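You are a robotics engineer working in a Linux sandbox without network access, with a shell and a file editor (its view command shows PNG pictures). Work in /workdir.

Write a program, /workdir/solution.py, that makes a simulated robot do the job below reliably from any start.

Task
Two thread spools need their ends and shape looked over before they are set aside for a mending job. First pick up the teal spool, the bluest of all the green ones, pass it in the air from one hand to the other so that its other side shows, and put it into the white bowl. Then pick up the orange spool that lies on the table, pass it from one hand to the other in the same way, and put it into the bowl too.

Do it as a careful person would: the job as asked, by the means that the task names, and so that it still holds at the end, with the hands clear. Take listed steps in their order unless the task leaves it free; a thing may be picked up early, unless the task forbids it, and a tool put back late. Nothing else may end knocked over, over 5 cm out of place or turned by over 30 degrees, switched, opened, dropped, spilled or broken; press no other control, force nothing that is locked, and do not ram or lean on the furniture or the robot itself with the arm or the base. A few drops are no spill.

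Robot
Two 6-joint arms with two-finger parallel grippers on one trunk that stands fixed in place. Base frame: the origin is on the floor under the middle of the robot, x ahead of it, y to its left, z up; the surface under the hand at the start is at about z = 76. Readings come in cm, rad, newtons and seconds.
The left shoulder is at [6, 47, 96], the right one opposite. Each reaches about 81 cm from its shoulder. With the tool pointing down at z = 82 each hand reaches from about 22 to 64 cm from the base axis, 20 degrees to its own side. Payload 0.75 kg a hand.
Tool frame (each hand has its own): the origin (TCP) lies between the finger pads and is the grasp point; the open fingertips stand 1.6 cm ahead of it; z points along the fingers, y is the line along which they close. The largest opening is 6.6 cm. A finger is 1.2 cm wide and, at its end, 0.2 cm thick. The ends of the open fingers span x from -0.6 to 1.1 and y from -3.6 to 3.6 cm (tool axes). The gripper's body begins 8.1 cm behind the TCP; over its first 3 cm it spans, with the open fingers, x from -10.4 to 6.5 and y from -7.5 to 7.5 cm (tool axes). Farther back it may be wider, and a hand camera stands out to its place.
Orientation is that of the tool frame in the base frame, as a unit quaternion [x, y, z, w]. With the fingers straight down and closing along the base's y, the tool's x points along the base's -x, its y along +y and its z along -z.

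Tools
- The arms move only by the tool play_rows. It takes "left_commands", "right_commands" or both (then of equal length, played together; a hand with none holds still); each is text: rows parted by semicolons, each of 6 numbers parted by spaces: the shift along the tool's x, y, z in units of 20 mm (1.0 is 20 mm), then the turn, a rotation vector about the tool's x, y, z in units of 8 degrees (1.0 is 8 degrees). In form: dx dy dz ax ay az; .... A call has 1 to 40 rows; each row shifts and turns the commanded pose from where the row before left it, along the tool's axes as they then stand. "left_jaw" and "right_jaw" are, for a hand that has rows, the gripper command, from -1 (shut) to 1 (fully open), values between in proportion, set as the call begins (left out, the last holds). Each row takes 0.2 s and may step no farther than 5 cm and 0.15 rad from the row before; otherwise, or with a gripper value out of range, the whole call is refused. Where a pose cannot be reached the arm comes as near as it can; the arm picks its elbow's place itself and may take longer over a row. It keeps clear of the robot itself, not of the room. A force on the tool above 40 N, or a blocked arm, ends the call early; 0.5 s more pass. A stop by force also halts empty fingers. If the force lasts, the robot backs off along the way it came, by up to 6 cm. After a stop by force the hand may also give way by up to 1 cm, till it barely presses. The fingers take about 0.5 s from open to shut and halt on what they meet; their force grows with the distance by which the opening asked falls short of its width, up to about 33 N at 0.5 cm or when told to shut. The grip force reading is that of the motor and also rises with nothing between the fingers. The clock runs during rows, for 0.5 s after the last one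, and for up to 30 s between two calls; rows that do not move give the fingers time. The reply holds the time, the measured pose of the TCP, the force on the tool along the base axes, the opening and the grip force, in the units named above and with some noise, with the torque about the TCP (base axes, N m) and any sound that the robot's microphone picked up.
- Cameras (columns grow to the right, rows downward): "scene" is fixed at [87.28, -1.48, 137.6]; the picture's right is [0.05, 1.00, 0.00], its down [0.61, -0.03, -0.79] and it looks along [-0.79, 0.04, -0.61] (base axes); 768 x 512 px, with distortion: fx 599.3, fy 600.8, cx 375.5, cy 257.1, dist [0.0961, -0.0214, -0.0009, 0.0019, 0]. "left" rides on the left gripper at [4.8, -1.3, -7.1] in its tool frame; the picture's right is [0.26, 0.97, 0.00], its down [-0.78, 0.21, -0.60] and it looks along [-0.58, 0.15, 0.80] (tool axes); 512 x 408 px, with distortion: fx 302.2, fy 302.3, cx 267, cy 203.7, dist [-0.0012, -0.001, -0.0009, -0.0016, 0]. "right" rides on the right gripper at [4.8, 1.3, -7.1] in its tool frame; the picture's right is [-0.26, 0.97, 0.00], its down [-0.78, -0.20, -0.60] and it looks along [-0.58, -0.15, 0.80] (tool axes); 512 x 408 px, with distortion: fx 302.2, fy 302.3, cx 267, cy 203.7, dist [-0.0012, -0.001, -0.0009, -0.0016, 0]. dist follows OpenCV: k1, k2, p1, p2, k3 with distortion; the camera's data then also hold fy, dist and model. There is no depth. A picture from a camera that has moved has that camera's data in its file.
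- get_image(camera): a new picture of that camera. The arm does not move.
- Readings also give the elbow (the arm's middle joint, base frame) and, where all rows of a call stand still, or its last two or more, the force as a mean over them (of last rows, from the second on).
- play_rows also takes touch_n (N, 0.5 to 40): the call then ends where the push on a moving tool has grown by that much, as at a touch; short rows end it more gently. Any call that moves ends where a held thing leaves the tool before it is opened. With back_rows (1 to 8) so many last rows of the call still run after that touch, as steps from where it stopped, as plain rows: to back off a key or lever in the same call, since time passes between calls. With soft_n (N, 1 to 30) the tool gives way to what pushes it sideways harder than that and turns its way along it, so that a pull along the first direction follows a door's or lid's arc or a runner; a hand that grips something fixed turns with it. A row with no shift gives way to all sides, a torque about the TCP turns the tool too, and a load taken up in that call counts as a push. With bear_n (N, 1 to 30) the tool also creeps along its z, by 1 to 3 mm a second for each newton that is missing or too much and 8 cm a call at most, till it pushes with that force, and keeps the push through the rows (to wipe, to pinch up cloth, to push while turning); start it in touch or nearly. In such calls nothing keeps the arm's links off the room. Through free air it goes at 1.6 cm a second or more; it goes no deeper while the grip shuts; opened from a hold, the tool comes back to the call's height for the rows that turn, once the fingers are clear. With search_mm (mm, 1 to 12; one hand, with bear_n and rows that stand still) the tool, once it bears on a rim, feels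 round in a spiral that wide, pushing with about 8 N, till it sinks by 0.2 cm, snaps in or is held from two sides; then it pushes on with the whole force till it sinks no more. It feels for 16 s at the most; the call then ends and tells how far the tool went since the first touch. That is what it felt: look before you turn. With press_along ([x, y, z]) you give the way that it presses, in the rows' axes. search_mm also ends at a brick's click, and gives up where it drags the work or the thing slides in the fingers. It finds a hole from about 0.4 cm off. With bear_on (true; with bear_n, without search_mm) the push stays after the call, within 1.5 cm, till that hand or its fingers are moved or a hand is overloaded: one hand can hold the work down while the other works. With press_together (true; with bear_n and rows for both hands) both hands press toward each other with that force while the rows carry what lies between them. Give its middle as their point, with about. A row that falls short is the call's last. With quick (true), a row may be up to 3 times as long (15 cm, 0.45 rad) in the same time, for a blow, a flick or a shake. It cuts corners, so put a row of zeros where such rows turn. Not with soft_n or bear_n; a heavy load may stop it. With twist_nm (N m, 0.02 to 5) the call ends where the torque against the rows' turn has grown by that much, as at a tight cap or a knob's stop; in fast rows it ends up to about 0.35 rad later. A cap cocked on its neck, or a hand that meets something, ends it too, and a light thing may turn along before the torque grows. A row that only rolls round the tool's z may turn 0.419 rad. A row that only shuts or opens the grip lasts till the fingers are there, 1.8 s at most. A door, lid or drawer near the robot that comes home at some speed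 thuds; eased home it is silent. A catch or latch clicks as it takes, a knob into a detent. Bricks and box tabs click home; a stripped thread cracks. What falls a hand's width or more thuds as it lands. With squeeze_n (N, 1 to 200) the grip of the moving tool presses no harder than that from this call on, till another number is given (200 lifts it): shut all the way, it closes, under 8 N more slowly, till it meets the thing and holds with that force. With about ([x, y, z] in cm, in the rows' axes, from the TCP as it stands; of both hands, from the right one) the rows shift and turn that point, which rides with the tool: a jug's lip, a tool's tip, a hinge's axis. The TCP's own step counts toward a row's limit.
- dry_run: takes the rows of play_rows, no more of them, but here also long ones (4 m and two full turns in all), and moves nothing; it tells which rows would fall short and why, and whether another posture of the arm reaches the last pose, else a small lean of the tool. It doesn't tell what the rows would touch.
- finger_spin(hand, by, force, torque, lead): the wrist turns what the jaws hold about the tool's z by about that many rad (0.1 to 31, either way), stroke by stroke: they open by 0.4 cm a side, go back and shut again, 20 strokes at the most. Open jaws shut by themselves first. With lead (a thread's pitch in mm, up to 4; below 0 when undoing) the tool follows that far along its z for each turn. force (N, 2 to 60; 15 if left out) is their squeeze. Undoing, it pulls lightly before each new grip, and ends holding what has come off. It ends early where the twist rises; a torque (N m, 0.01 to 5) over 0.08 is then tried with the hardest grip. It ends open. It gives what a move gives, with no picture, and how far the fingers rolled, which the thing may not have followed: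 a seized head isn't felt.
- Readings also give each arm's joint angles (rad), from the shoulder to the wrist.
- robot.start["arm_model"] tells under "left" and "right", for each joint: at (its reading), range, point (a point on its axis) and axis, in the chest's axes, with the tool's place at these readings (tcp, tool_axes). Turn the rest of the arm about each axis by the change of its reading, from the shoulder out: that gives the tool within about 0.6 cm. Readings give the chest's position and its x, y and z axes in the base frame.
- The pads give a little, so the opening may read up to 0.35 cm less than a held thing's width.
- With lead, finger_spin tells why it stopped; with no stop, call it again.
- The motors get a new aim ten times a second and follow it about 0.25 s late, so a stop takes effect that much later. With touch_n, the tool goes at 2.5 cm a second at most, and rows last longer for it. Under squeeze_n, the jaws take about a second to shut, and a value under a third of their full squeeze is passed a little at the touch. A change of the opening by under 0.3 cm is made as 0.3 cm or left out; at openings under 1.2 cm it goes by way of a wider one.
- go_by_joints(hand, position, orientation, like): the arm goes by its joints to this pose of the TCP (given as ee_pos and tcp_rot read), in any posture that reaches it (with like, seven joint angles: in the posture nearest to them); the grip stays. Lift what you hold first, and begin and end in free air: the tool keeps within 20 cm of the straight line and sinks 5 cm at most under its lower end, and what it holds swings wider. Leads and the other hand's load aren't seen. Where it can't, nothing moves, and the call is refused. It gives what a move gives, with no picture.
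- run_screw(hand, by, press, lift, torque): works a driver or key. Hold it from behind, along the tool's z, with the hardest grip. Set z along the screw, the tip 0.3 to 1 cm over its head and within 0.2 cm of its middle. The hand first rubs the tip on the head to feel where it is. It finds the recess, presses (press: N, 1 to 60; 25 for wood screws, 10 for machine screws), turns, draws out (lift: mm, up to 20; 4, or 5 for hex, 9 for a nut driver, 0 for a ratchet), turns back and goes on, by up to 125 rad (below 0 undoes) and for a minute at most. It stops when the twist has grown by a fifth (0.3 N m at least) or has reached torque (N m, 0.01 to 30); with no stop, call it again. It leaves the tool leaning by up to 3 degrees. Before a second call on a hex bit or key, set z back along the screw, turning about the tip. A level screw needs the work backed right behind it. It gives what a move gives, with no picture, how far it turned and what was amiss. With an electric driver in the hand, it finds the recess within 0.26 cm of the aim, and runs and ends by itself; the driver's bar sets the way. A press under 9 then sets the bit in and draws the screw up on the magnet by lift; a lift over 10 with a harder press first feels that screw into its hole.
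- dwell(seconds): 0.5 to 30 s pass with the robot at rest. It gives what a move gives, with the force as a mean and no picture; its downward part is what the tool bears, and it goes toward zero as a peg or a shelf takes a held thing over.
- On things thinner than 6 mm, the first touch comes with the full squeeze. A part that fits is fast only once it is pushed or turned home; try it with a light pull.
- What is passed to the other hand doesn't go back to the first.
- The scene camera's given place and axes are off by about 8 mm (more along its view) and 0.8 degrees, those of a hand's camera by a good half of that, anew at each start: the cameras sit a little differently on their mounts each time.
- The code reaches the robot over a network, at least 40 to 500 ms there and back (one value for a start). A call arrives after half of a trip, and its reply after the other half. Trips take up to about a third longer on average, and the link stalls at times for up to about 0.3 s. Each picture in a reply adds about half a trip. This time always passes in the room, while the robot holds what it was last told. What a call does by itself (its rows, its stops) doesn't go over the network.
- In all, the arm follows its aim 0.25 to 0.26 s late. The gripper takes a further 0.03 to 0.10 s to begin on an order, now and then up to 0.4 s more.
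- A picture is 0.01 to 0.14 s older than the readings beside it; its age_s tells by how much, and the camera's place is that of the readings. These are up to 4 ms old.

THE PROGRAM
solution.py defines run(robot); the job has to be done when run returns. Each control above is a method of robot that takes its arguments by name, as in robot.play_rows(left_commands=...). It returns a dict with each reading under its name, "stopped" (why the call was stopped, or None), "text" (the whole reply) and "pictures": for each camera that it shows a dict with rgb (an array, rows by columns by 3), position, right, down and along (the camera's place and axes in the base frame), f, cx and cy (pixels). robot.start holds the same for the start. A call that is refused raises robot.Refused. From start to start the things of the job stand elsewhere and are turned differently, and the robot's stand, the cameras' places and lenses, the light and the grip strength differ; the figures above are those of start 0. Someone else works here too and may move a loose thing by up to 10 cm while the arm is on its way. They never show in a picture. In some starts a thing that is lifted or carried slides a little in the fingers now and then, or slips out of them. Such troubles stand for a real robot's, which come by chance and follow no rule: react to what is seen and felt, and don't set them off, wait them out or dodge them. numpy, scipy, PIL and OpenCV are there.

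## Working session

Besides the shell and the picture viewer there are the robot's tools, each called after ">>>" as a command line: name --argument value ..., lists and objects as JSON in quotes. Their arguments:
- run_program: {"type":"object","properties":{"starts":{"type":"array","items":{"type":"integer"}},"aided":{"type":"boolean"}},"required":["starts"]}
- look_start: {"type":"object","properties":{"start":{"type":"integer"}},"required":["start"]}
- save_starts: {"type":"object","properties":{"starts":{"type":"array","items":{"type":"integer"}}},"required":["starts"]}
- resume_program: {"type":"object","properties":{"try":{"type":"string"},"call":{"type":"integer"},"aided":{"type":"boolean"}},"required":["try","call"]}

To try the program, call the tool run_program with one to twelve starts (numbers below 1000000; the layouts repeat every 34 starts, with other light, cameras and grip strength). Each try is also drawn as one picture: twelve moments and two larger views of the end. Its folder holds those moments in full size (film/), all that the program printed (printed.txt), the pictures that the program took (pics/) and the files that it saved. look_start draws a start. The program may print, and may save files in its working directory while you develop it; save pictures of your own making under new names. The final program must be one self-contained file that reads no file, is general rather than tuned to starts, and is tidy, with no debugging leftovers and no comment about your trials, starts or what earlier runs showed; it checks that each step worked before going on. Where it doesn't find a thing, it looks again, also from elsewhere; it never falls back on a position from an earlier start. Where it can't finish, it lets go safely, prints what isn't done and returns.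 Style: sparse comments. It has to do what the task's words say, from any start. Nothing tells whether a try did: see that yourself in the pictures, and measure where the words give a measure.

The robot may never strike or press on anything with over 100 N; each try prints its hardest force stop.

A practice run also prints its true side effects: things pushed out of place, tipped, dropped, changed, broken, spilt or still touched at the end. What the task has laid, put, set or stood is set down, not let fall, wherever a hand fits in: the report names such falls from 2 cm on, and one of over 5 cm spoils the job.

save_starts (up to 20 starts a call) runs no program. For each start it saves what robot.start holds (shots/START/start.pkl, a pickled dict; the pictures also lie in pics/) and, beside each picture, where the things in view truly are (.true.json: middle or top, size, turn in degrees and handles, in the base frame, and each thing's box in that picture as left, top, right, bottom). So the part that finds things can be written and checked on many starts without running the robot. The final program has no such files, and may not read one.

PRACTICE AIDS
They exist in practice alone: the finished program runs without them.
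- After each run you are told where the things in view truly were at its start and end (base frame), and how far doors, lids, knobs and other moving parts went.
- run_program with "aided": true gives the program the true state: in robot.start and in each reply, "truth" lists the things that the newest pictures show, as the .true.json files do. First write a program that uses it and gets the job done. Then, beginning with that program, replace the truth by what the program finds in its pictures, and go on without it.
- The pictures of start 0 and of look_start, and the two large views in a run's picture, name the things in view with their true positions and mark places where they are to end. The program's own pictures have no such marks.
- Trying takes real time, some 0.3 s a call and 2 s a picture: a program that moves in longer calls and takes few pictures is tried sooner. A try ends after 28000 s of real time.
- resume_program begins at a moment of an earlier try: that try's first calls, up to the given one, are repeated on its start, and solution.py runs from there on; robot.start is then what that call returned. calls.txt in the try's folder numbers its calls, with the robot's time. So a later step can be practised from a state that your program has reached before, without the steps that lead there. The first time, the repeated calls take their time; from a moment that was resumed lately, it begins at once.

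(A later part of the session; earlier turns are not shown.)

```bash
cd /workdir; cat src/a_head.py src/b_vision.py
```

```text
"""Pass the teal spool, then the orange one, from hand to hand and lay them in the white bowl.

Lengths are in cm and angles in rad. A pose is a pair (position, rotation matrix).
"""
import itertools
from collections import namedtuple
from functools import partial

import cv2
import numpy as np
from scipy.ndimage import map_coordinates
from scipy.optimize import least_squares
from scipy.spatial.transform import Rotation

TABLE_Z = 76.0
BASE_PLATE_X, BASE_PLATE_Z = 22.0, 85.0
UP = np.array([0.0, 0.0, 1.0])
DOWNWARD = np.diag([-1.0, 1.0, -1.0])

# Radius and half length of the wound thread, and the band of hues that it may show.
Spool = namedtuple("Spool", "name radius half hues")
TEAL = Spool("teal spool", 1.75, 2.33, (110, 185))
ORANGE = Spool("orange spool", 1.43, 2.25, (14, 40))
SPOOL_EDGE = 0.2
SPOOL_GIVE = 0.7
CORE_HALF = 2.9
TEAL_HUE = 156
LEAST_TEAL_HUE = 147

BOWL_RADIUS = 5.9
BOWL_HEIGHT = 5.0
RIM_Z = TABLE_Z + BOWL_HEIGHT
BOWL_LIP = 0.3
# Radii of the bowl's inside and their heights.
BOWL_PROFILE = ([2.4, 3.8, 4.6, 5.1, 5.45, 5.65], [0.75, 1.15, 1.7, 2.6, 3.85, 5.1])

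# How far each joint trails its command when it turns down, and up.
JOINT_SLACK = [[-0.003, -0.028, -0.012, -0.003, -0.007, -0.003], [0.003, 0.015, 0.009, 0.004, 0.007, 0.004]]
MIN_ELBOW = 0.3
STRETCHED_ELBOW = 1.1
WRIST_TO_TCP = 20.0
EASY_REACH, REACH = 54.0, 58.6

MAX_OPENING = 6.6
PAD_X = 0.33
# Three outline edges of a finger in the tool frame; y counts from its pad outward.
FINGER_EDGES = np.array([[[0.874, 0.301, 1.6], [1.512, 1.604, -1.5]],
                         [[0.8, 0.0, 1.6], [-0.05, 0.0, 1.6]],
                         [[-0.092, 0.0, 1.6], [-1.733, 0.448, -3.0]]])

HOVER = np.array([2.5, 0.0, -11.0])
MEETING_Z = 93.0
TAKER_LEAN = 10
LIFT = 9.0
OVERLOOK = np.array([2.0, 0.0, -9.0])
RELEASE_GAP = 0.65
RELEASE_HEIGHT = 0.2
ATTEMPTS = 10

# A spool as seen: its middle, its axis and its hue.
Sight = namedtuple("Sight", "centre axis hue")
# How a hand takes a spool: its lean, how far from the middle, and how far ahead of the TCP the axis lies.
Grip = namedtuple("Grip", "lean offset depth opening")


class Failure(Exception):
    """A step that didn't work."""


def unit(v):
    v = np.asarray(v, float)
    return v / np.linalg.norm(v)


def turn(vector):
    return Rotation.from_rotvec(vector).as_matrix()


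def turn_between(a, b):
    """Rotation vector, in the axes of a, that takes a to b."""
    return Rotation.from_matrix(a.T @ b).as_rotvec()


def frame(x, z):
    """Rotation with this x axis and a z axis as near to z as that allows."""
    x = unit(x)
    y = unit(np.cross(z, x))
    return np.column_stack([x, y, np.cross(x, y)])


def across(axis):
    return frame(axis, np.eye(3)[np.argmin(np.abs(axis))])[:, 1:].T


def shifted(pose, shift):
    return pose[0] + pose[1] @ shift, pose[1]


def heading(angle):
    return np.array([np.cos(angle), np.sin(angle), 0.0])


def sample(image, pixels):
    return map_coordinates(image, [pixels[..., 1], pixels[..., 0]], order=1, cval=np.nan)


def tame(residuals):
    """Residuals of a fit with the pull of outliers taken away."""
    return np.sign(residuals) * np.sqrt(np.log1p(residuals ** 2))


# ---------------------------------------------------------------- seeing

def white_point(rgb):
    """The camera's colour cast, from the white table that fills the bright part of the picture."""
    pixels = cv2.blur(rgb, (5, 5)).reshape(-1, 3)[::7].astype(np.float32)
    pixels = pixels[pixels.max(1) < 245]
    pixels = pixels[pixels.sum(1) >= np.percentile(pixels.sum(1), 70)]
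    return np.median(pixels / pixels.mean(1, keepdims=True), axis=0)


def camera_pose(picture):
    axes = np.column_stack([picture["right"], picture["down"], picture["along"]])
    return np.array(picture["position"], float), Rotation.from_matrix(axes).as_matrix()


class View:
    """A white-balanced picture and the pose of its camera."""

    def __init__(self, picture, white, pose):
        self.position, self.axes = pose
        self.focal = float(picture["f"])
        self.matrix = np.array([[self.focal, 0, picture["cx"]],
                                [0, picture.get("fy", self.focal), picture["cy"]], [0, 0, 1]], float)
        self.dist = np.array(picture.get("dist", np.zeros(5)), float)
        self.rgb = picture["rgb"].astype(np.float32) / white.astype(np.float32)
        hsv = cv2.cvtColor(cv2.GaussianBlur(self.rgb, (0, 0), 1.2), cv2.COLOR_RGB2HSV)
        self.hue, self.saturation, self.value = np.moveaxis(hsv, 2, 0)
        self.size = np.array(self.hue.shape[::-1])

    def project(self, points):
        local = (points - self.position) @ self.axes
        depth = np.maximum(local[..., 2], 0.5)
        x, y = local[..., 0] / depth, local[..., 1] / depth
        k1, k2, p1, p2, k3 = self.dist
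        r2 = np.minimum(x * x + y * y, 1.5)
        gain = 1 + r2 * (k1 + r2 * (k2 + r2 * k3))
        bent = np.stack([x * gain + 2 * p1 * x * y + p2 * (r2 + 2 * x * x),
                         y * gain + 2 * p2 * x * y + p1 * (r2 + 2 * y * y)], -1)
        return bent * self.matrix.diagonal()[:2] + self.matrix[:2, 2]

    def rays(self, pixels):
        flat = cv2.undistortPoints(np.array(pixels, float).reshape(-1, 1, 2), self.matrix, self.dist)
        rays = np.column_stack([flat.reshape(-1, 2), np.ones(len(flat))]) @ self.axes.T
        return rays / np.linalg.norm(rays, axis=1, keepdims=True)

    def on_level(self, pixels, z):
        rays = self.rays(pixels)
        return self.position + rays * ((z - self.position[2]) / np.minimum(rays[:, 2:], -1e-3))

    def shows(self, pixels, margin=3):
        return np.all((pixels >= margin) & (pixels <= self.size - 1 - margin), axis=-1)


def peak_offsets(strength, offsets):
    """Where each row of strength peaks, to a fraction of a step, and how high."""
    strength = np.nan_to_num(strength)
    top = strength.max(1)
    near = np.abs(offsets - offsets[strength.argmax(1), None]) <= 1.5
    weight = np.maximum(strength - 0.5 * top[:, None], 0) * near + 1e-9
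    return weight @ offsets / weight.sum(1), top


def finger_outline(view, half_opening):
    """Pixels along the fingers' edges in a view given in the tool frame, with outward normals."""
    pixels, normals = [], []
    for side in (-1, 1):
        place = lambda p: view.project((p + [0, half_opening, 0]) * [1, side, 1])
        inside = place(np.array([0.1, 0.1, 0.3]))
        for (a, b), span in zip(FINGER_EDGES, ((0.06, 1, 20), (0.25, 0.75, 6), (0.06, 1, 20))):
            edge = place(a + np.linspace(*span)[:, None] * (b - a))
            normal = unit((edge[-1] - edge[0])[::-1] * [1, -1])
            pixels.append(edge)
            normals.append(np.tile(normal * np.sign(normal @ (edge[0] - inside)), (len(edge), 1)))
    return np.vstack(pixels), np.vstack(normals)


def fit_mount(view, half_opening):
    """The camera's true pose in the tool frame, from the outline of the fingers; None if unclear."""
    position, axes = view.position, view.axes
    light = cv2.GaussianBlur(view.rgb.max(2), (0, 0), 0.7)
    spread = np.array([0.4, 0.4, 0.4, 0.005, 0.005, 0.005])

    def outline(x):
        view.position, view.axes = position + x[:3], axes @ turn(x[3:])
        return finger_outline(view, half_opening)

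    x = np.zeros(6)
    for reach in (45, 25, 10, 4, 3):
        pixels, normals = outline(x)
        offsets = np.arange(-reach, reach + 0.1, 0.5)
        along = lambda shift: sample(light, pixels[:, None] + (offsets + shift)[:, None] * normals[:, None])
        found, top = peak_offsets(np.log((along(1) + 10) / (along(-1) + 10)) * (along(1) > 60), offsets)
        seen = top > 0.25
        targets = pixels + found[:, None] * normals
        miss = lambda x: np.sum((outline(x)[0] - targets) * normals, axis=1)[seen]
        x = least_squares(lambda x: np.r_[0.4 * tame(miss(x) / max(0.5, reach / 8)), x / spread],
                          x, x_scale=spread, max_nfev=15).x
    if np.sum(np.abs(miss(x)) < 1) < 45:
        return None
    return view.position, view.axes


def spool_points(spool, centre, axis):
    angles = np.linspace(0, 2 * np.pi, 36, endpoint=False)
    ring = np.column_stack([np.cos(angles), np.sin(angles)]) @ across(axis)
    return np.vstack([centre + ring * (spool.radius - SPOOL_EDGE * (1 - np.cos(a)))
                      + end * axis * (spool.half - SPOOL_EDGE * (1 - np.sin(a)))
                      for a in np.linspace(0, np.pi / 2, 3) for end in (-1, 1)])


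def outside_hull(pixels, cloud):
    """How far each pixel lies outside the convex hull of a cloud of pixels."""
    corners = cloud[cv2.convexHull(cloud.astype(np.float32), returnPoints=False).ravel()]
    normals = (np.roll(corners, -1, 0) - corners)[:, ::-1] * [1, -1]
    normals /= np.linalg.norm(normals, axis=1, keepdims=True) + 1e-9
    return (pixels @ normals.T - np.sum(corners * normals, 1)).max(1)


def largest_patch(mask):
    mask = cv2.morphologyEx(mask.astype(np.uint8), cv2.MORPH_OPEN, np.ones((3, 3), np.uint8))
    labels = cv2.connectedComponents(mask, connectivity=4)[1]
    return labels == 1 + np.bincount(labels.ravel(), minlength=2)[1:].argmax()


def colour_blobs(view, spool, distance, count=4):
    """Patches of the spool's colour as (mask, hue); of green ones the bluest comes first."""
    width = 2 * spool.radius * view.focal / distance
    window = int(np.clip(0.45 * width, 5, 61)) | 1
    chroma = view.saturation * view.value
    free = ((view.saturation > (0.33 if spool is TEAL else 0.5)) & (chroma > 8)
            & (view.hue > spool.hues[0]) & (view.hue < spool.hues[1]))
    merit = 3 * (view.hue - spool.hues[0]) if spool is TEAL else 200 * view.saturation.clip(0, 1)
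    for _ in range(count):
        smooth = cv2.medianBlur(np.where(free, merit + 1, 0).astype(np.uint8), window) * free
        if smooth.max() == 0:
            return
        seed = np.unravel_index(smooth.argmax(), smooth.shape)
        mask = free & (merit > smooth[seed] - 36.0) if spool is TEAL else free
        mask = cv2.morphologyEx(mask.astype(np.uint8), cv2.MORPH_OPEN, np.ones((3, 3), np.uint8))
        cv2.circle(mask, (int(seed[1]), int(seed[0])), window // 4, 1, -1)
        labels = cv2.connectedComponents(mask, connectivity=4)[1]
        blob = labels == labels[seed]
        free = free & (cv2.dilate(blob.astype(np.uint8), np.ones((5, 5), np.uint8)) == 0)
        # Leave out the glow that the thread throws on what is near it.
        blob = largest_patch(blob & (chroma > 0.33 * np.median(chroma[blob]))
                             & (view.saturation > 0.72 * np.median(view.saturation[blob])))
        if blob.sum() > max(30, 0.1 * width ** 2):
            yield blob, float(np.median(view.hue[blob]))


def blob_outline(view, blob):
    """The convex part of a blob's outline, to a fraction of a pixel."""
    contour = max(cv2.findContours(blob.astype(np.uint8), cv2.RETR_EXTERNAL, cv2.CHAIN_APPROX_NONE)[0], key=len)
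    pixels = contour.reshape(-1, 2).astype(float)
    normals = (np.roll(pixels, 4, 0) - np.roll(pixels, -4, 0))[:, ::-1] * [1, -1]
    normals /= np.linalg.norm(normals, axis=1, keepdims=True) + 1e-9
    keep = view.shows(pixels, 5) & (outside_hull(pixels, pixels) > -1.5 - len(pixels) / 300)
    pixels, normals = pixels[keep], normals[keep]
    tint = view.rgb[blob].mean(0)
    tint = cv2.GaussianBlur(view.rgb @ unit(tint - tint.mean()).astype(np.float32), (0, 0), 1.0)
    offsets = np.arange(-2.5, 3.1, 0.25)
    along = lambda shift: sample(tint, pixels[:, None] + (offsets + shift)[:, None] * normals[:, None])
    if len(pixels):
        pixels = pixels + (peak_offsets(along(-1) - along(1), offsets)[0][:, None] + 0.3) * normals
    return pixels[::1 + len(pixels) // 150]


def fit_spool(view, spool, outline, centre, axis, height_spread, slope_spread):
    """Fit the spool's shape to an outline: (cost, centre, axis, share of its rim that was seen)."""
    sideways = across(axis)
    pose = lambda x: (centre + x[:3], unit(axis + x[3:] @ sideways))
    miss = lambda x: outside_hull(outline, view.project(spool_points(spool, *pose(x))))
    scale = 0.7 + np.ptp(outline, axis=0).max() / 200
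    weight = 5 / np.sqrt(len(outline))

    def residuals(x, slack):
        return np.r_[weight * tame(miss(x) / (scale * slack)), x[:2] / 8, x[2] / height_spread,
                     (pose(x)[1][2] - axis[2]) / slope_spread]

    x = np.zeros(5)
    for slack in (6, 1):
        result = least_squares(residuals, x, args=(slack,), x_scale=[1, 1, 1, 0.3, 0.3], max_nfev=15)
        x = result.x
    rim = view.project(spool_points(spool, *pose(x)))
    spokes = outline[np.abs(miss(x)) < 1.5 * scale] - rim.mean(0)
    sectors = np.unique(np.floor(np.arctan2(spokes[:, 1], spokes[:, 0]) * 12 / np.pi))
    return result.cost, *pose(x), len(sectors) / 24


def find_lying(view, spool, accept, distance, height=None, spread=1.5, least_share=0.55):
    """The spool where it lies; accept tells which places may be taken for it."""
    level = TABLE_Z + spool.radius if height is None else height
    for blob, hue in colour_blobs(view, spool, distance):
        if spool is TEAL and hue < LEAST_TEAL_HUE:
            continue
        ground = view.on_level(np.argwhere(blob)[::5, ::-1], level)
        centre = ground.mean(0)
        outline = blob_outline(view, blob)
        if not accept(centre) or len(outline) < 20:
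            continue
        long_way = np.linalg.svd(ground - centre, full_matrices=False)[2][0]
        angle = np.arctan2(long_way[1], long_way[0])
        fits = [fit_spool(view, spool, outline, centre, heading(angle + a), spread, 0.1)
                for a in (0, np.pi / 3, -np.pi / 3)]
        cost, centre, axis, share = min(fits, key=lambda fit: fit[0])
        if share >= least_share and abs(centre[2] - level) < 3 * spread:
            return Sight(centre, axis, hue)
    return None


def find_held(view, spool, centre, axes, leeway):
    """The spool in the air, within leeway of a place and roughly along one of these axes."""
    distance = np.linalg.norm(centre - view.position)
    fits = []
    for blob, hue in colour_blobs(view, spool, distance, count=3):
        outline = blob_outline(view, blob)
        if len(outline) < 20:
            continue
        start = view.position + distance * view.rays(np.argwhere(blob).mean(0)[::-1])[0]
        if np.linalg.norm(start - centre) > leeway + 1:
            continue
        for axis in axes:
            cost, found, way, share = fit_spool(view, spool, outline, start, axis, 8, 1)
            if share >= 0.5 and np.linalg.norm(found - centre) < leeway:
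                fits.append((cost, Sight(found, way * np.sign(way @ axis), hue)))
    return min(fits, key=lambda fit: fit[0])[1] if fits else None
```

```bash
cd /workdir; cat src/f_job.py
```

```text
# ---------------------------------------------------------------- the job

def on_table(point):
    return 20 < point[0] < 72 and abs(point[1]) < 45


def close_in(hand, sight, find, aim, stations):
    """Bring the open fingers round a spool, looking at each station till the hand stands right."""
    for shift, tolerance in stations:
        for attempt in range(5):
            hand.move(shifted(aim(sight), shift), 1.0)
            seen = find(hand.look(), sight)
            if seen is None:
                raise Failure("it isn't where it was")
            sight = seen._replace(axis=seen.axis * np.sign(seen.axis @ sight.axis))
            miss = hand.to_tool(shifted(aim(sight), shift)[0])
            note('station', shift, 'miss', miss, 'centre', sight.centre, 'axis', sight.axis @ hand.pose[1], 'hue %.0f' % sight.hue)  # DEV
            if np.all(np.abs(miss) < np.array(tolerance) * (1 + 0.25 * attempt)):
                break
            if not np.any(shift) and miss[2] > 0.7:
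                raise Failure(f"something is in the way of the {hand.side} fingers")
        else:
            raise Failure(f"the {hand.side} hand didn't settle at it")


class Job:
    def __init__(self, robot):
        self.robot = robot
        readings = dict(robot.start)
        self.hands = [Hand(robot, side, readings) for side in ("left", "right")]
        self.white = white_point(robot.start["pictures"]["scene"]["rgb"])
        self.teal_hue = TEAL_HUE
        self.bowl = None
        # The spools in the bowl, placed from the middle of its rim.
        self.contents = {}
        # The hand that the current spool has been passed to, and whether that has set it down in the bowl.
        self.taker = None
        self.laid = False
        # What has been tried with it, so that a failure isn't repeated.
        self.picks = {}
        self.meetings = self.snags = 0

    def other(self, hand):
        return self.hands[hand is self.hands[0]]

    def park(self, hand):
        place = np.array([31, 36 * hand.outward, 98])
        if np.linalg.norm(hand.pose[0] - place) > 4:
            hand.travel((place, DOWNWARD))

    def scene(self):
        picture = self.robot.get_image(camera="scene")["pictures"]["scene"]
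        return View(picture, self.white, camera_pose(picture))

    def views(self):
        """The table from one place after another."""
        yield self.scene()
        for hand in self.hands:
            self.park(hand)
        yield self.scene()
        for hand in self.hands:
            for x, y, yaw in ((27, 8, 0), (36, 18, -50 * hand.outward)):
                hand.travel((np.array([x, y * hand.outward, 102]), turn(np.radians([0, 0, yaw])) @ DOWNWARD))
                yield hand.look()
            self.park(hand)

    def search_bowl(self):
        for view in self.views():
            bowl = find_bowl(view, [38, 0], 24, 0.08, 0.48)
            if bowl is not None:
                self.bowl = view.on_level(view.project(bowl), RIM_Z)[0]
                note('bowl from afar', self.bowl)  # DEV
                return
        raise Failure("the bowl wasn't found")

    def search(self, spool):
        """Look till the spool is seen; a green one of doubtful hue is compared with all other views."""
        sights = []
        for view in self.views():
            sight = find_lying(view, spool, on_table, np.linalg.norm(view.position - [45, 0, TABLE_Z]))
            note('search', sight)  # DEV
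            if sight is not None:
                centre = view.on_level(view.project(sight.centre), TABLE_Z + spool.radius)[0]
                sights.append(sight._replace(centre=centre))
                if spool is not TEAL or sight.hue > self.teal_hue - 2:
                    break
        if not sights:
            raise Failure("it wasn't found")
        bluest = max(sights, key=lambda sight: sight.hue)
        if spool is TEAL:
            self.teal_hue = bluest.hue
        return next(sight for sight in sights if np.linalg.norm(sight.centre - bluest.centre) < 7)

    def confirm_hold(self, hand, spool):
        if not hand.holds(spool):
            raise Failure(f"it isn't in the {hand.side} hand")

    def in_hand(self, hand, spool, view=None):
        """The held spool in the hand's tool frame."""
        self.confirm_hold(hand, spool)
        position, axes = hand.pose
        slants = [axes[:, 0], axes @ unit([1, 0, -2])]
        sight = find_held(view or hand.look(), spool, position + axes @ [-0.8, 0, 0.9], slants, 3)
        if sight is None:
            raise Failure(f"it can't be made out in the {hand.side} hand")
        note('in hand', hand.side, hand.to_tool(sight.centre), sight.axis @ axes, hand.opening)  # DEV
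        return Sight(hand.to_tool(sight.centre) * [1, 0, 1], unit(sight.axis @ axes * [1, 0, 1]), sight.hue)

    def choose_hand(self, spool, sight):
        """The hand that picks the spool up, with its plan. Once passed, it stays with the taker where that can reach it."""
        for hands in ([self.taker] if self.taker else [], self.hands):
            plans = []
            for hand in hands:
                cost, turned, grip = plan_pick(hand, spool, sight, self.bowl, self.contents, self.picks[hand])
                if grip is not None:
                    plans.append((cost + 0.12 * max(self.bowl[1] * hand.outward, 0), hand, turned, grip))
            note('plans', [(p[1].side, round(float(p[0]), 2)) for p in plans])  # DEV
            if plans:
                return min(plans, key=lambda plan: plan[0])[1:]
        raise Failure("it lies out of reach")

    def pick(self, spool, sight):
        hand, sight, grip = self.choose_hand(spool, sight)
        self.laid = False
        if hand is not self.taker:
            self.taker = None
        tried = self.picks[hand]
        self.picks[hand] = tried + [(sight, grip)]
        self.park(self.other(hand))
        hand.grip(MAX_OPENING)
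        hand.travel(shifted(grip_pose(sight, -UP, grip), HOVER))

        def find(view, known, leeway=2.5):
            near = lambda point: np.linalg.norm((point - known.centre)[:2]) < leeway
            return find_lying(view, spool, near, np.linalg.norm(view.position - known.centre), known.centre[2])

        view = hand.look()
        seen = find(view, sight, 11)
        note('hover', hand.side, seen)  # DEV
        if seen is None:
            raise Failure("it isn't where it was")
        # A small shift is the cameras' disagreement, which holds for the bowl too.
        shift = seen.centre - sight.centre
        bowl = self.bowl + shift * (np.linalg.norm(shift[:2]) < 4.5)
        cost, sight, grip = plan_pick(hand, spool, seen, bowl, self.contents, tried, clutter_around(view, spool, seen))
        if grip is None:
            raise Failure("it lies out of reach")
        self.picks[hand] = tried + [(sight, grip)]
        note('grip', np.degrees(turn_between(np.eye(3), grip.lean)), grip.depth, grip.opening, sight.axis, 'cost %.2f' % cost)  # DEV

        aim = lambda sight: grip_pose(sight, -UP, grip)
        position, axes = shifted(aim(sight), HOVER)
        if np.linalg.norm(turn_between(hand.pose[1], axes)) > 0.4 or np.linalg.norm(position - hand.pose[0]) > 4:
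            hand.travel((position, axes))
        hand.grip(grip.opening)
        close_in(hand, sight, find, aim, [([0.5, 0, -4.2], [1.2, 0.7, 1.2]), ([0, 0, 0], [0.3, 0.6, 0.3])])
        hand.take(spool)
        self.picks[hand] = []
        hand.move((hand.pose[0] + LIFT * UP, hand.pose[1]))
        self.confirm_hold(hand, spool)
        return hand

    def pass_over(self, spool, giver):
        """The hands meet face to face, each at one end of the spool."""
        taker = self.other(giver)
        place = np.array([np.clip(self.bowl[0] + 9, 41, 47), 0, MEETING_Z])
        held = self.in_hand(giver, spool)
        for _ in range(3):
            pose, axis, approach = plan_meeting(giver, held, place)
            giver.travel(pose)
            before, held = held, self.in_hand(giver, spool)
            if held.axis @ before.axis > 0.97:
                break

        def aim(sight):
            free = (FINGER_EDGES[2, 0] - held.centre) @ held.axis
            grip = Grip(lean(0, TAKER_LEAN), np.clip(2.4 + 0.2 * self.meetings - free, 1.2, 1.8), 0.3, MAX_OPENING)
            return grip_pose(sight, approach, grip)

        def find(view, known, leeway=2.5):
            self.confirm_hold(giver, spool)
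            return find_held(view, spool, known.centre, [known.axis], leeway)

        sight = Sight(place, axis, held.hue)
        taker.grip(MAX_OPENING)
        taker.travel(shifted(aim(sight), [3, 0, -12]))
        sight = find(taker.look(), sight, 10)
        note('standoff', sight)  # DEV
        if sight is None:
            raise Failure(f"the {taker.side} hand doesn't see it")
        close_in(taker, sight, find, aim, [([0.6, 0, -4.5], [0.5, 0.8, 1.0]), ([0, 0, 0], [0.3, 0.4, 0.35])])
        self.meetings += 1
        taker.take(spool)
        note('both', giver.opening, taker.opening)  # DEV
        self.taker = taker
        giver.grip(MAX_OPENING)
        self.confirm_hold(taker, spool)
        giver.back_off(8)

    def spot_bowl(self, view, reach, *clarity):
        bowl = find_bowl(view, self.bowl, reach, min(1.0 / (view.position[2] - RIM_Z), 0.12), *clarity)
        note('bowl seen', bowl)  # DEV
        if bowl is None:
            raise Failure("the bowl isn't where it was")
        return bowl

    def see_bowl(self, view, reach):
        """Take the bowl and what lies in it from a hand's view."""
        self.bowl = self.spot_bowl(view, reach, 0.12)
        for spool, sight in self.contents.items():
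            self.contents[spool] = self.in_bowl(view, spool) or sight

    def in_bowl(self, view, spool):
        depth = BOWL_HEIGHT - BOWL_PROFILE[1][0] - spool.radius
        within = lambda point: np.linalg.norm((point - self.bowl)[:2]) < BOWL_RADIUS - 1
        sight = find_lying(view, spool, within, np.linalg.norm(view.position - self.bowl) + depth,
                           self.bowl[2] - depth, 0.7, 0.7)
        note('in bowl', spool.name, sight and (sight.centre - self.bowl, sight.axis, round(sight.hue)))  # DEV
        return sight and sight._replace(centre=np.r_[(sight.centre - self.bowl)[:2], -depth])

    def let_go(self, hand, spool):
        """Open and draw back; what comes along is set down again and taken hold of anew."""
        self.confirm_hold(hand, spool)
        pose = hand.pose
        hand.grip(2 * spool.radius + RELEASE_GAP)
        self.laid = True
        before = bearing(hand.look(), spool)
        hand.back_off(3.5, 0.6)
        change = np.linalg.norm(bearing(hand.look(), spool) - before)
        note('came free by %.3f' % change, hand.opening)  # DEV
        if change < 0.05:
            self.snags += 1
            hand.move(pose, 0.6)
            hand.grip(0)
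            raise Failure("it didn't come free of the fingers")
        hand.back_off(3)
        hand.grip(MAX_OPENING)

    def put(self, spool, hand):
        self.park(self.other(hand))
        plan = partial(plan_release, hand, spool)
        axes = plan(self.in_hand(hand, spool), self.bowl, self.contents)[1]
        hand.travel(shifted((self.bowl, axes), OVERLOOK))
        view = hand.look()
        held = self.in_hand(hand, spool, view)
        self.see_bowl(view, 12)

        position, axes = plan(held, self.bowl, self.contents)
        hand.travel((np.r_[position[:2], self.bowl[2] + 4], axes))
        view = hand.look()
        held = self.in_hand(hand, spool, view)
        self.see_bowl(view, 3)

        position, axes = plan(held, self.bowl, self.contents, axes)
        note('release at', position + axes @ held.centre - self.bowl, 'x', axes[:, 0], 'z', axes[:, 2])  # DEV
        hand.move((np.r_[position[:2], self.bowl[2] + 3.5], axes), 1.0)
        hand.lower((position + 0.6 * self.snags * UP, axes))
        self.spot_bowl(hand.look(), 2, 0.19, 0.35)
        self.let_go(hand, spool)
        released = Sight(position + axes @ held.centre - self.bowl, axes @ held.axis, held.hue)

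        hand.move(shifted((self.bowl, axes), OVERLOOK))
        view = hand.look()
        self.see_bowl(view, 4)
        if not shows_in_bowl(view, spool, self.bowl):
            raise Failure("it isn't seen in the bowl")
        self.contents[spool] = self.in_bowl(view, spool) or released

    def holder(self, spool):
        return next((hand for hand in [self.taker, *self.hands] if hand and hand.holds(spool)), None)

    def regroup(self, spool):
        """After a step that failed: free the hands from the table, the bowl and each other."""
        holder = self.holder(spool)
        for hand in sorted(self.hands, key=lambda hand: hand is holder):
            position, axes = hand.pose
            low = position[2] < TABLE_Z + 10
            if hand is not holder:
                if hand.shut and hand.opening > 0.3:
                    hand.grip(2 * spool.radius + 1)
                if low or (axes[2, 2] > -0.7 and abs(position[1]) < 8):
                    hand.back_off(8)
            elif low:
                hand.move((position + 8 * UP, axes))

    def bring(self, spool):
        """Pick, pass and put one spool, taking up again where a step fails."""
        self.taker, self.laid, self.meetings, self.snags = None, False, 0, 0
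        self.picks = {hand: [] for hand in self.hands}
        for attempt in range(ATTEMPTS):
            try:
                if attempt:
                    self.regroup(spool)
                self.search_bowl()
                holder = self.holder(spool)
                if holder is None:
                    sight = self.search(spool)
                    if self.laid and np.linalg.norm((sight.centre - self.bowl)[:2]) < BOWL_RADIUS:
                        self.contents[spool] = sight._replace(centre=sight.centre - self.bowl)
                        return True
                    holder = self.pick(spool, sight)
                if self.taker is None:
                    self.pass_over(spool, holder)
                self.put(spool, self.taker)
                return True
            except Failure as failure:
                print(f"{spool.name}: {failure}")
        return False

    def set_aside(self, spool):
        """Lay a spool that is still held on the table, to the hand's side of the bowl."""
        self.regroup(spool)
        hand = self.holder(spool)
        if hand is not None:
            self.park(self.other(hand))
            place = np.array([36, hand.outward * max(22, hand.outward * self.bowl[1] + 14), TABLE_Z + spool.radius])
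            hand.travel((place + 12 * UP, DOWNWARD))
            hand.move((place + UP, DOWNWARD), 1.0)
            hand.grip(MAX_OPENING)
            hand.back_off(10)


def run(robot):
    job = Job(robot)
    left_to_do = list(itertools.dropwhile(job.bring, (TEAL, ORANGE)))
    for spool in left_to_do:
        print(f"Not done: the {spool.name} hasn't been passed over and put into the bowl.")
    endings = [partial(job.set_aside, spool) for spool in left_to_do[:1]] + [partial(job.park, hand) for hand in job.hands]
    for ending in endings:
        try:
            ending()
        except Failure as failure:
            print(f"While clearing the hands: {failure}")
```

```bash
cd /workdir; cat src/c_bowl.py src/d_hand.py
```

```text
def edge_field(rgb, usable):
    """Thin edges of light and tint, as complex numbers that hold twice their direction."""
    light = rgb.mean(2) + 5
    field = 0
    for channel in (np.log(light), 2.5 * (rgb[..., 1] + 5 - light) / light):
        channel = cv2.GaussianBlur(channel, (0, 0), 1.2)
        field = field + (cv2.Sobel(channel, -1, 0, 1) / 8 + 1j * cv2.Sobel(channel, -1, 1, 0) / 8) ** 2
    power = np.abs(field).astype(np.float32)
    rows, columns = np.indices(power.shape, dtype=np.float32)
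    step = np.exp(0.5j * np.angle(field)).astype(np.complex64)
    for side in (-1, 1):
        usable = usable & (power >= cv2.remap(power, columns + side * step.imag, rows + side * step.real,
                                              cv2.INTER_LINEAR))
    return field / (power + 0.004 ** 2) * usable


def find_bowl(view, around, reach, size_spread, least_score, least_match=0.55):
    """The middle of the bowl's rim within reach of a place, or None."""
    around = np.r_[around[:2], RIM_Z]
    distance = np.linalg.norm(view.position - around)
    cell = max(0.06, distance / view.focal)
    ticks = np.arange(-reach - 1.2 * BOWL_RADIUS, reach + 1.2 * BOWL_RADIUS, cell)
    ground = around + np.stack([*np.meshgrid(ticks, ticks, indexing="ij"), np.zeros((len(ticks),) * 2)], -1)
    pixels = view.project(ground).astype(np.float32)
    flatten = lambda image: cv2.remap(image, pixels[..., 0], pixels[..., 1], cv2.INTER_LINEAR)
    bright = np.percentile(view.value, 90)
    pale = (flatten(view.value) > 0.3 * bright) & (flatten(view.saturation) < 0.3) & view.shows(pixels)
    usable = cv2.erode(pale.astype(np.uint8), np.ones((5, 5), np.uint8)) > 0
    edges = edge_field(flatten(cv2.GaussianBlur(view.rgb, (0, 0), 0.6)), usable)

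    count = int(1.2 * BOWL_RADIUS / cell)
    span = np.arange(-count, count + 1) * cell
    spoke = span[:, None] + 1j * span
    gather = lambda image, kernel: cv2.filter2D(image.astype(np.float32), -1, kernel.astype(np.float32),
                                                borderType=cv2.BORDER_CONSTANT)
    ring = lambda radius: np.exp(-0.5 * ((np.abs(spoke) - radius) / cell) ** 2) * cell / (2 * np.pi * radius)
    near = np.hypot(*np.meshgrid(ticks, ticks)) < reach
    best = (0, None, 1, 0)
    for scale in 1 + size_spread * np.linspace(-1, 1, 1 + 2 * int(size_spread * BOWL_RADIUS / cell + 0.5)):
        lip = ring(scale * BOWL_RADIUS) + 0.5 * ring(scale * (BOWL_RADIUS - BOWL_LIP))
        kernel = lip * np.exp(2j * np.angle(spoke))
        score = (gather(edges.real, kernel.real) + gather(edges.imag, kernel.imag)) * near
        spot = np.unravel_index(score.argmax(), score.shape)
        if score[spot] > best[0]:
            best = (score[spot], spot, scale, gather(usable, lip / lip.sum())[spot])
    score, spot, scale, share = best
    note('bowl score %.2f share %.2f scale %.2f' % (score, share or 0, scale or 0))  # DEV
    if score < least_score or score < least_match * share:
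        return None
    return view.position + (ground[spot] - view.position) / scale


def clutter_around(view, spool, sight):
    """A function that tells which share of some points shows against neither the bare table nor the spool."""
    taken = (view.saturation > 0.18) | (view.value < 0.4 * np.percentile(view.value, 80))
    padded = spool._replace(radius=spool.radius + 0.35, half=CORE_HALF + 0.2)
    outline = cv2.convexHull(view.project(spool_points(padded, sight.centre, sight.axis)).astype(np.int32))
    taken = cv2.fillConvexPoly(taken.astype(np.float32), outline, 0)
    return lambda points: np.nan_to_num(sample(taken, view.project(points))).mean()


def bearing(view, spool):
    """Where a nearby spool shows in the picture, in rad from its corner."""
    blob = max((blob for blob, _ in colour_blobs(view, spool, 12)), key=np.sum, default=None)
    return np.full(2, np.nan) if blob is None else np.argwhere(blob).mean(0) / view.focal


def shows_in_bowl(view, spool, bowl):
    """Whether the spool is seen through the bowl's opening."""
    for blob, _ in colour_blobs(view, spool, np.linalg.norm(view.position - bowl) + BOWL_HEIGHT):
        spots = view.on_level(np.argwhere(blob)[:, ::-1], bowl[2])
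        if np.mean(np.linalg.norm(spots - bowl, axis=1) < BOWL_RADIUS) > 0.8:
            return True
    return False


# ---------------------------------------------------------------- moving

def legs(knots):
    """Split a joint path so that a stretched arm first rises and then sinks.

    Were its shoulder and elbow to turn against each other, their friction would read as a push and stop it.
    """
    stretched = np.flatnonzero(knots[:, 2] < STRETCHED_ELBOW)
    if not len(stretched):
        return [knots]
    first, last = max(stretched[0] - 1, 0), min(stretched[-1] + 1, len(knots) - 1)
    change = (knots[last] - knots[first])[1:3]
    if change.min() > 0.003 or change.max() < -0.003:
        return [knots]
    lift = np.abs(change) / 2 + 0.003
    top = (knots[first] + knots[last]) / 2 + [0, -lift[0], -lift[1], 0, lift.sum(), 0]
    return [np.vstack([knots[:first + 1], top]), np.vstack([top, knots[last:]])]


class Hand:
    """An arm with its gripper and camera.

    The soft joints stop short of their command, so each is told to go farther by its slack.
    """

    def __init__(self, robot, side, readings):
        self.robot, self.side, self.readings = robot, side, readings
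        self.outward = 1 if side == "left" else -1
        model = robot.start["arm_model"][side]
        chest, chest_axes = np.array(robot.start["chest position"]), np.array(robot.start["chest axes"])
        self.real = np.linalg.norm(model["axis"], axis=1) > 0.5
        self.zero, self.limits = np.array(model["at"])[self.real], np.array(model["range"])[self.real]
        self.pivots = chest + np.array(model["point"])[self.real] @ chest_axes
        self.hinges = np.array([unit(axis @ chest_axes) for axis in np.array(model["axis"])[self.real]])
        self.tool = (chest + model["tcp"] @ chest_axes,
                     Rotation.from_matrix((model["tool_axes"] @ chest_axes).T).as_matrix())
        self.slack = np.array(JOINT_SLACK)
        self.command, self.aim = self.pose, self.joints
        self.shut = False

        picture = robot.start["pictures"][side]
        self.white = white_point(picture["rgb"])
        position, axes = camera_pose(picture)
        self.mount = self.to_tool(position), self.pose[1].T @ axes
        self.calibrated = False
        self.calibrate(picture)

    @property
    def pose(self):
        return (np.array(self.readings[f"{self.side}_ee_pos"]),
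                Rotation.from_quat(self.readings[f"{self.side}_tcp_rot"]).as_matrix())

    @property
    def joints(self):
        return np.array(self.readings[f"{self.side}_joint angles"])[self.real]

    @property
    def opening(self):
        return self.readings[f"{self.side}_opening"]

    @property
    def push(self):
        return self.readings[f"{self.side}_wrist_force"][2]

    def to_tool(self, point):
        position, axes = self.pose
        return (point - position) @ axes

    def holds(self, spool):
        return self.shut and -0.9 < self.opening - 2 * spool.radius < 0.5

    def calibrate(self, picture):
        mount = fit_mount(View(picture, self.white, self.mount), self.opening / 2)
        if mount is not None:
            self.mount, self.calibrated = mount, True

    def look(self):
        picture = self.robot.get_image(camera=self.side)["pictures"][self.side]
        if not self.calibrated and not self.shut:
            self.calibrate(picture)
        position, axes = self.pose
        return View(picture, self.white, (position + axes @ self.mount[0], axes @ self.mount[1]))

    def forward(self, joints):
        """The tool's position and axes at these joint angles, and the Jacobian."""
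        rotation, shift, hinges, pivots = np.eye(3), np.zeros(3), [], []
        for hinge, pivot, step in zip(self.hinges, self.pivots, turn(self.hinges * (joints - self.zero)[:, None])):
            hinges.append(rotation @ hinge)
            pivots.append(rotation @ pivot + shift)
            rotation = rotation @ step
            shift = pivots[-1] - rotation @ pivot
        position = rotation @ self.tool[0] + shift
        return position, rotation @ self.tool[1], np.hstack([np.cross(hinges, position - pivots) / 20, hinges]).T

    def solve(self, pose, joints):
        """Joint angles near the given ones that reach the pose, or None."""
        for _ in range(40):
            position, axes, jacobian = self.forward(joints)
            error = np.r_[(pose[0] - position) / 20, axes @ turn_between(axes, pose[1])]
            if np.linalg.norm(error) < 3e-4:
                return joints
            step = jacobian.T @ np.linalg.solve(jacobian @ jacobian.T + 1e-3 * np.eye(6), error)
            joints = np.clip(joints + step * min(1, 0.4 / np.abs(step).max()),
                             np.maximum(self.limits[:, 0] + 0.05, [-9, -9, MIN_ELBOW, -9, -9, -9]),
                             self.limits[:, 1] - 0.05)
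        return None

    def posture(self, pose):
        """Joint angles for a pose with the elbow up, or None."""
        sideways = abs(pose[1][2, 2]) < 0.4
        for roll in (0.0, 2.2, -2.2):
            joints = self.solve(pose, np.array([0.7, 0.7, 1.4, 2.0 if sideways else 0.0, 1.2, roll]))
            if joints is not None and joints[4] > 0.25:
                return joints
        return None

    def strain(self, positions, axes):
        """A cost for how far the arm has to stretch to reach these poses."""
        stretch = np.linalg.norm(positions - WRIST_TO_TCP * axes[:, 2] - self.pivots[1], axis=-1)
        return 0.04 * np.maximum(stretch - EASY_REACH, 0) ** 2 + 10 * np.maximum(stretch - REACH, 0)

    def play(self, aims, **options):
        """Send joint aims as rows."""
        rows = []
        for aim in aims:
            position, axes, _ = self.forward(aim)
            count = int(max(np.linalg.norm(position - self.command[0]) / 4.5,
                            np.linalg.norm(turn_between(self.command[1], axes)) / 0.135)) + 1
            for joints in np.linspace(self.aim, aim, count + 1)[1:]:
                position, axes, _ = self.forward(joints)
                row = np.r_[(position - self.command[0]) @ self.command[1] / 2,
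                            np.degrees(turn_between(self.command[1], axes)) / 8]
                rows.append(" ".join(f"{value:.5f}" for value in row))
                self.command, self.aim = (position, axes), joints
        for first in range(0, len(rows), 40):
            self.send("; ".join(rows[first:first + 40]), **options)

    def send(self, rows, **options):
        try:
            self.readings.update(self.robot.play_rows(**{f"{self.side}_commands": rows}, **options))
            trouble = self.readings["stopped"]
        except self.robot.Refused as refusal:
            trouble = str(refusal)
        if trouble:
            self.resync()
            raise Failure(f"the {self.side} hand was stopped ({trouble})")

    def resync(self):
        """Make the commanded pose known again after a call that ended early."""
        self.command, self.aim = self.pose, self.joints
        try:
            self.readings.update(self.robot.go_by_joints(
                hand=self.side, position=self.readings[f"{self.side}_ee_pos"],
                orientation=self.readings[f"{self.side}_tcp_rot"], like=self.readings[f"{self.side}_joint angles"]))
        except self.robot.Refused:
            pass

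    def eased(self, knots, pace):
        """Joint angles row by row, about pace cm apart and closer at both ends."""
        poses = [self.forward(joints)[:2] for joints in knots]
        steps = [max(np.linalg.norm(b[0] - a[0]) / pace, np.linalg.norm(turn_between(a[1], b[1])) / 0.12) + 1e-6
                 for a, b in zip(poses, poses[1:])]
        along = np.r_[0, np.cumsum(steps)]
        speed = np.r_[0.3, 0.7, np.ones(int(along[-1])), 0.6, 0.25]
        marks = np.cumsum(speed) / speed.sum() * along[-1]
        return np.column_stack([np.interp(marks, along, column) for column in knots.T])

    def follow(self, knots, pace):
        """Go through joint angles, and learn the slack from where the joints come to rest."""
        path = np.vstack([self.eased(leg, pace) for leg in legs(np.array(knots))])
        way, last, aims = np.zeros(6), knots[0], []
        for joints in path:
            moving = np.abs(joints - last) > 0.002
            way, last = np.where(moving, np.sign(joints - last), way), np.where(moving, joints, last)
            aims.append(np.where(way == 0, self.aim, joints + np.where(way > 0, self.slack[1], self.slack[0])))
        self.play(aims)

        miss = np.clip(knots[-1] - self.joints, -0.02, 0.02) * (way != 0)
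        self.slack += miss * np.where(way == [[-1], [1]], 0.8, 0.4)
        self.slack = np.clip(self.slack, np.array(JOINT_SLACK) - 0.025, np.array(JOINT_SLACK) + 0.025)
        self.slack[1] = np.maximum(self.slack[1], self.slack[0])

    def move(self, pose, pace=1.5):
        """Go to a pose in a straight line."""
        position, axes, _ = self.forward(self.joints)
        swing, knots = turn_between(axes, pose[1]), [self.joints]
        count = 1 + int(np.linalg.norm(pose[0] - position) / 1.5 + np.linalg.norm(swing) / 0.1)
        for share in np.arange(1, count + 1) / count:
            knots.append(self.solve((position + share * (pose[0] - position), axes @ turn(share * swing)), knots[-1]))
            if knots[-1] is None:
                raise Failure(f"the {self.side} hand can't reach there")
        self.follow(knots, pace)

    def travel(self, pose):
        """Go to a pose through free air, in a straight line but turning the way that the joints allow."""
        goal = self.posture(pose)
        if goal is None:
            raise Failure(f"the {self.side} hand can't reach there")
        line = np.linspace(self.forward(self.joints)[0], pose[0], 20)
        knots = [self.solve((position, self.forward(joints)[1]), joints)
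                 for position, joints in zip(line, np.linspace(self.joints, goal, 20))]
        self.follow([joints for joints in knots if joints is not None], 3.5)

    def lower(self, pose):
        """Go down to a pose in short steps; where the hand is borne up before that, stay just above."""
        self.move((pose[0] + 1.5 * UP, pose[1]), 1.0)
        friction = self.push
        for height in (1.0, 0.5, 0.0):
            self.move((pose[0] + height * UP, pose[1]), 0.6)
            note('lower', height, self.pose[0] - pose[0] - height * UP)  # DEV
            if self.pose[0][2] - pose[0][2] - height > (0.33 if self.push > friction + 2.5 else 0.7):
                self.move((self.pose[0] + 0.3 * UP, pose[1]), 0.6)
                return

    def back_off(self, distance, pace=1.5):
        self.move(shifted(self.pose, [0, 0, -distance]), pace)

    def grip(self, opening):
        self.shut = opening == 0
        self.send("0 0 0 0 0 0", **{f"{self.side}_jaw": 2 * min(opening / MAX_OPENING, 1) - 1})

    def take(self, spool):
        """Shut the fingers, and open them again unless they have the spool and nothing else."""
        before = self.opening
        self.grip(0)
        if not self.holds(spool) or self.opening > 2 * spool.radius + 0.1:
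            width = self.opening
            self.grip(before)
            raise Failure(f"the {self.side} fingers closed to {width:.1f} cm, which isn't its width")
```

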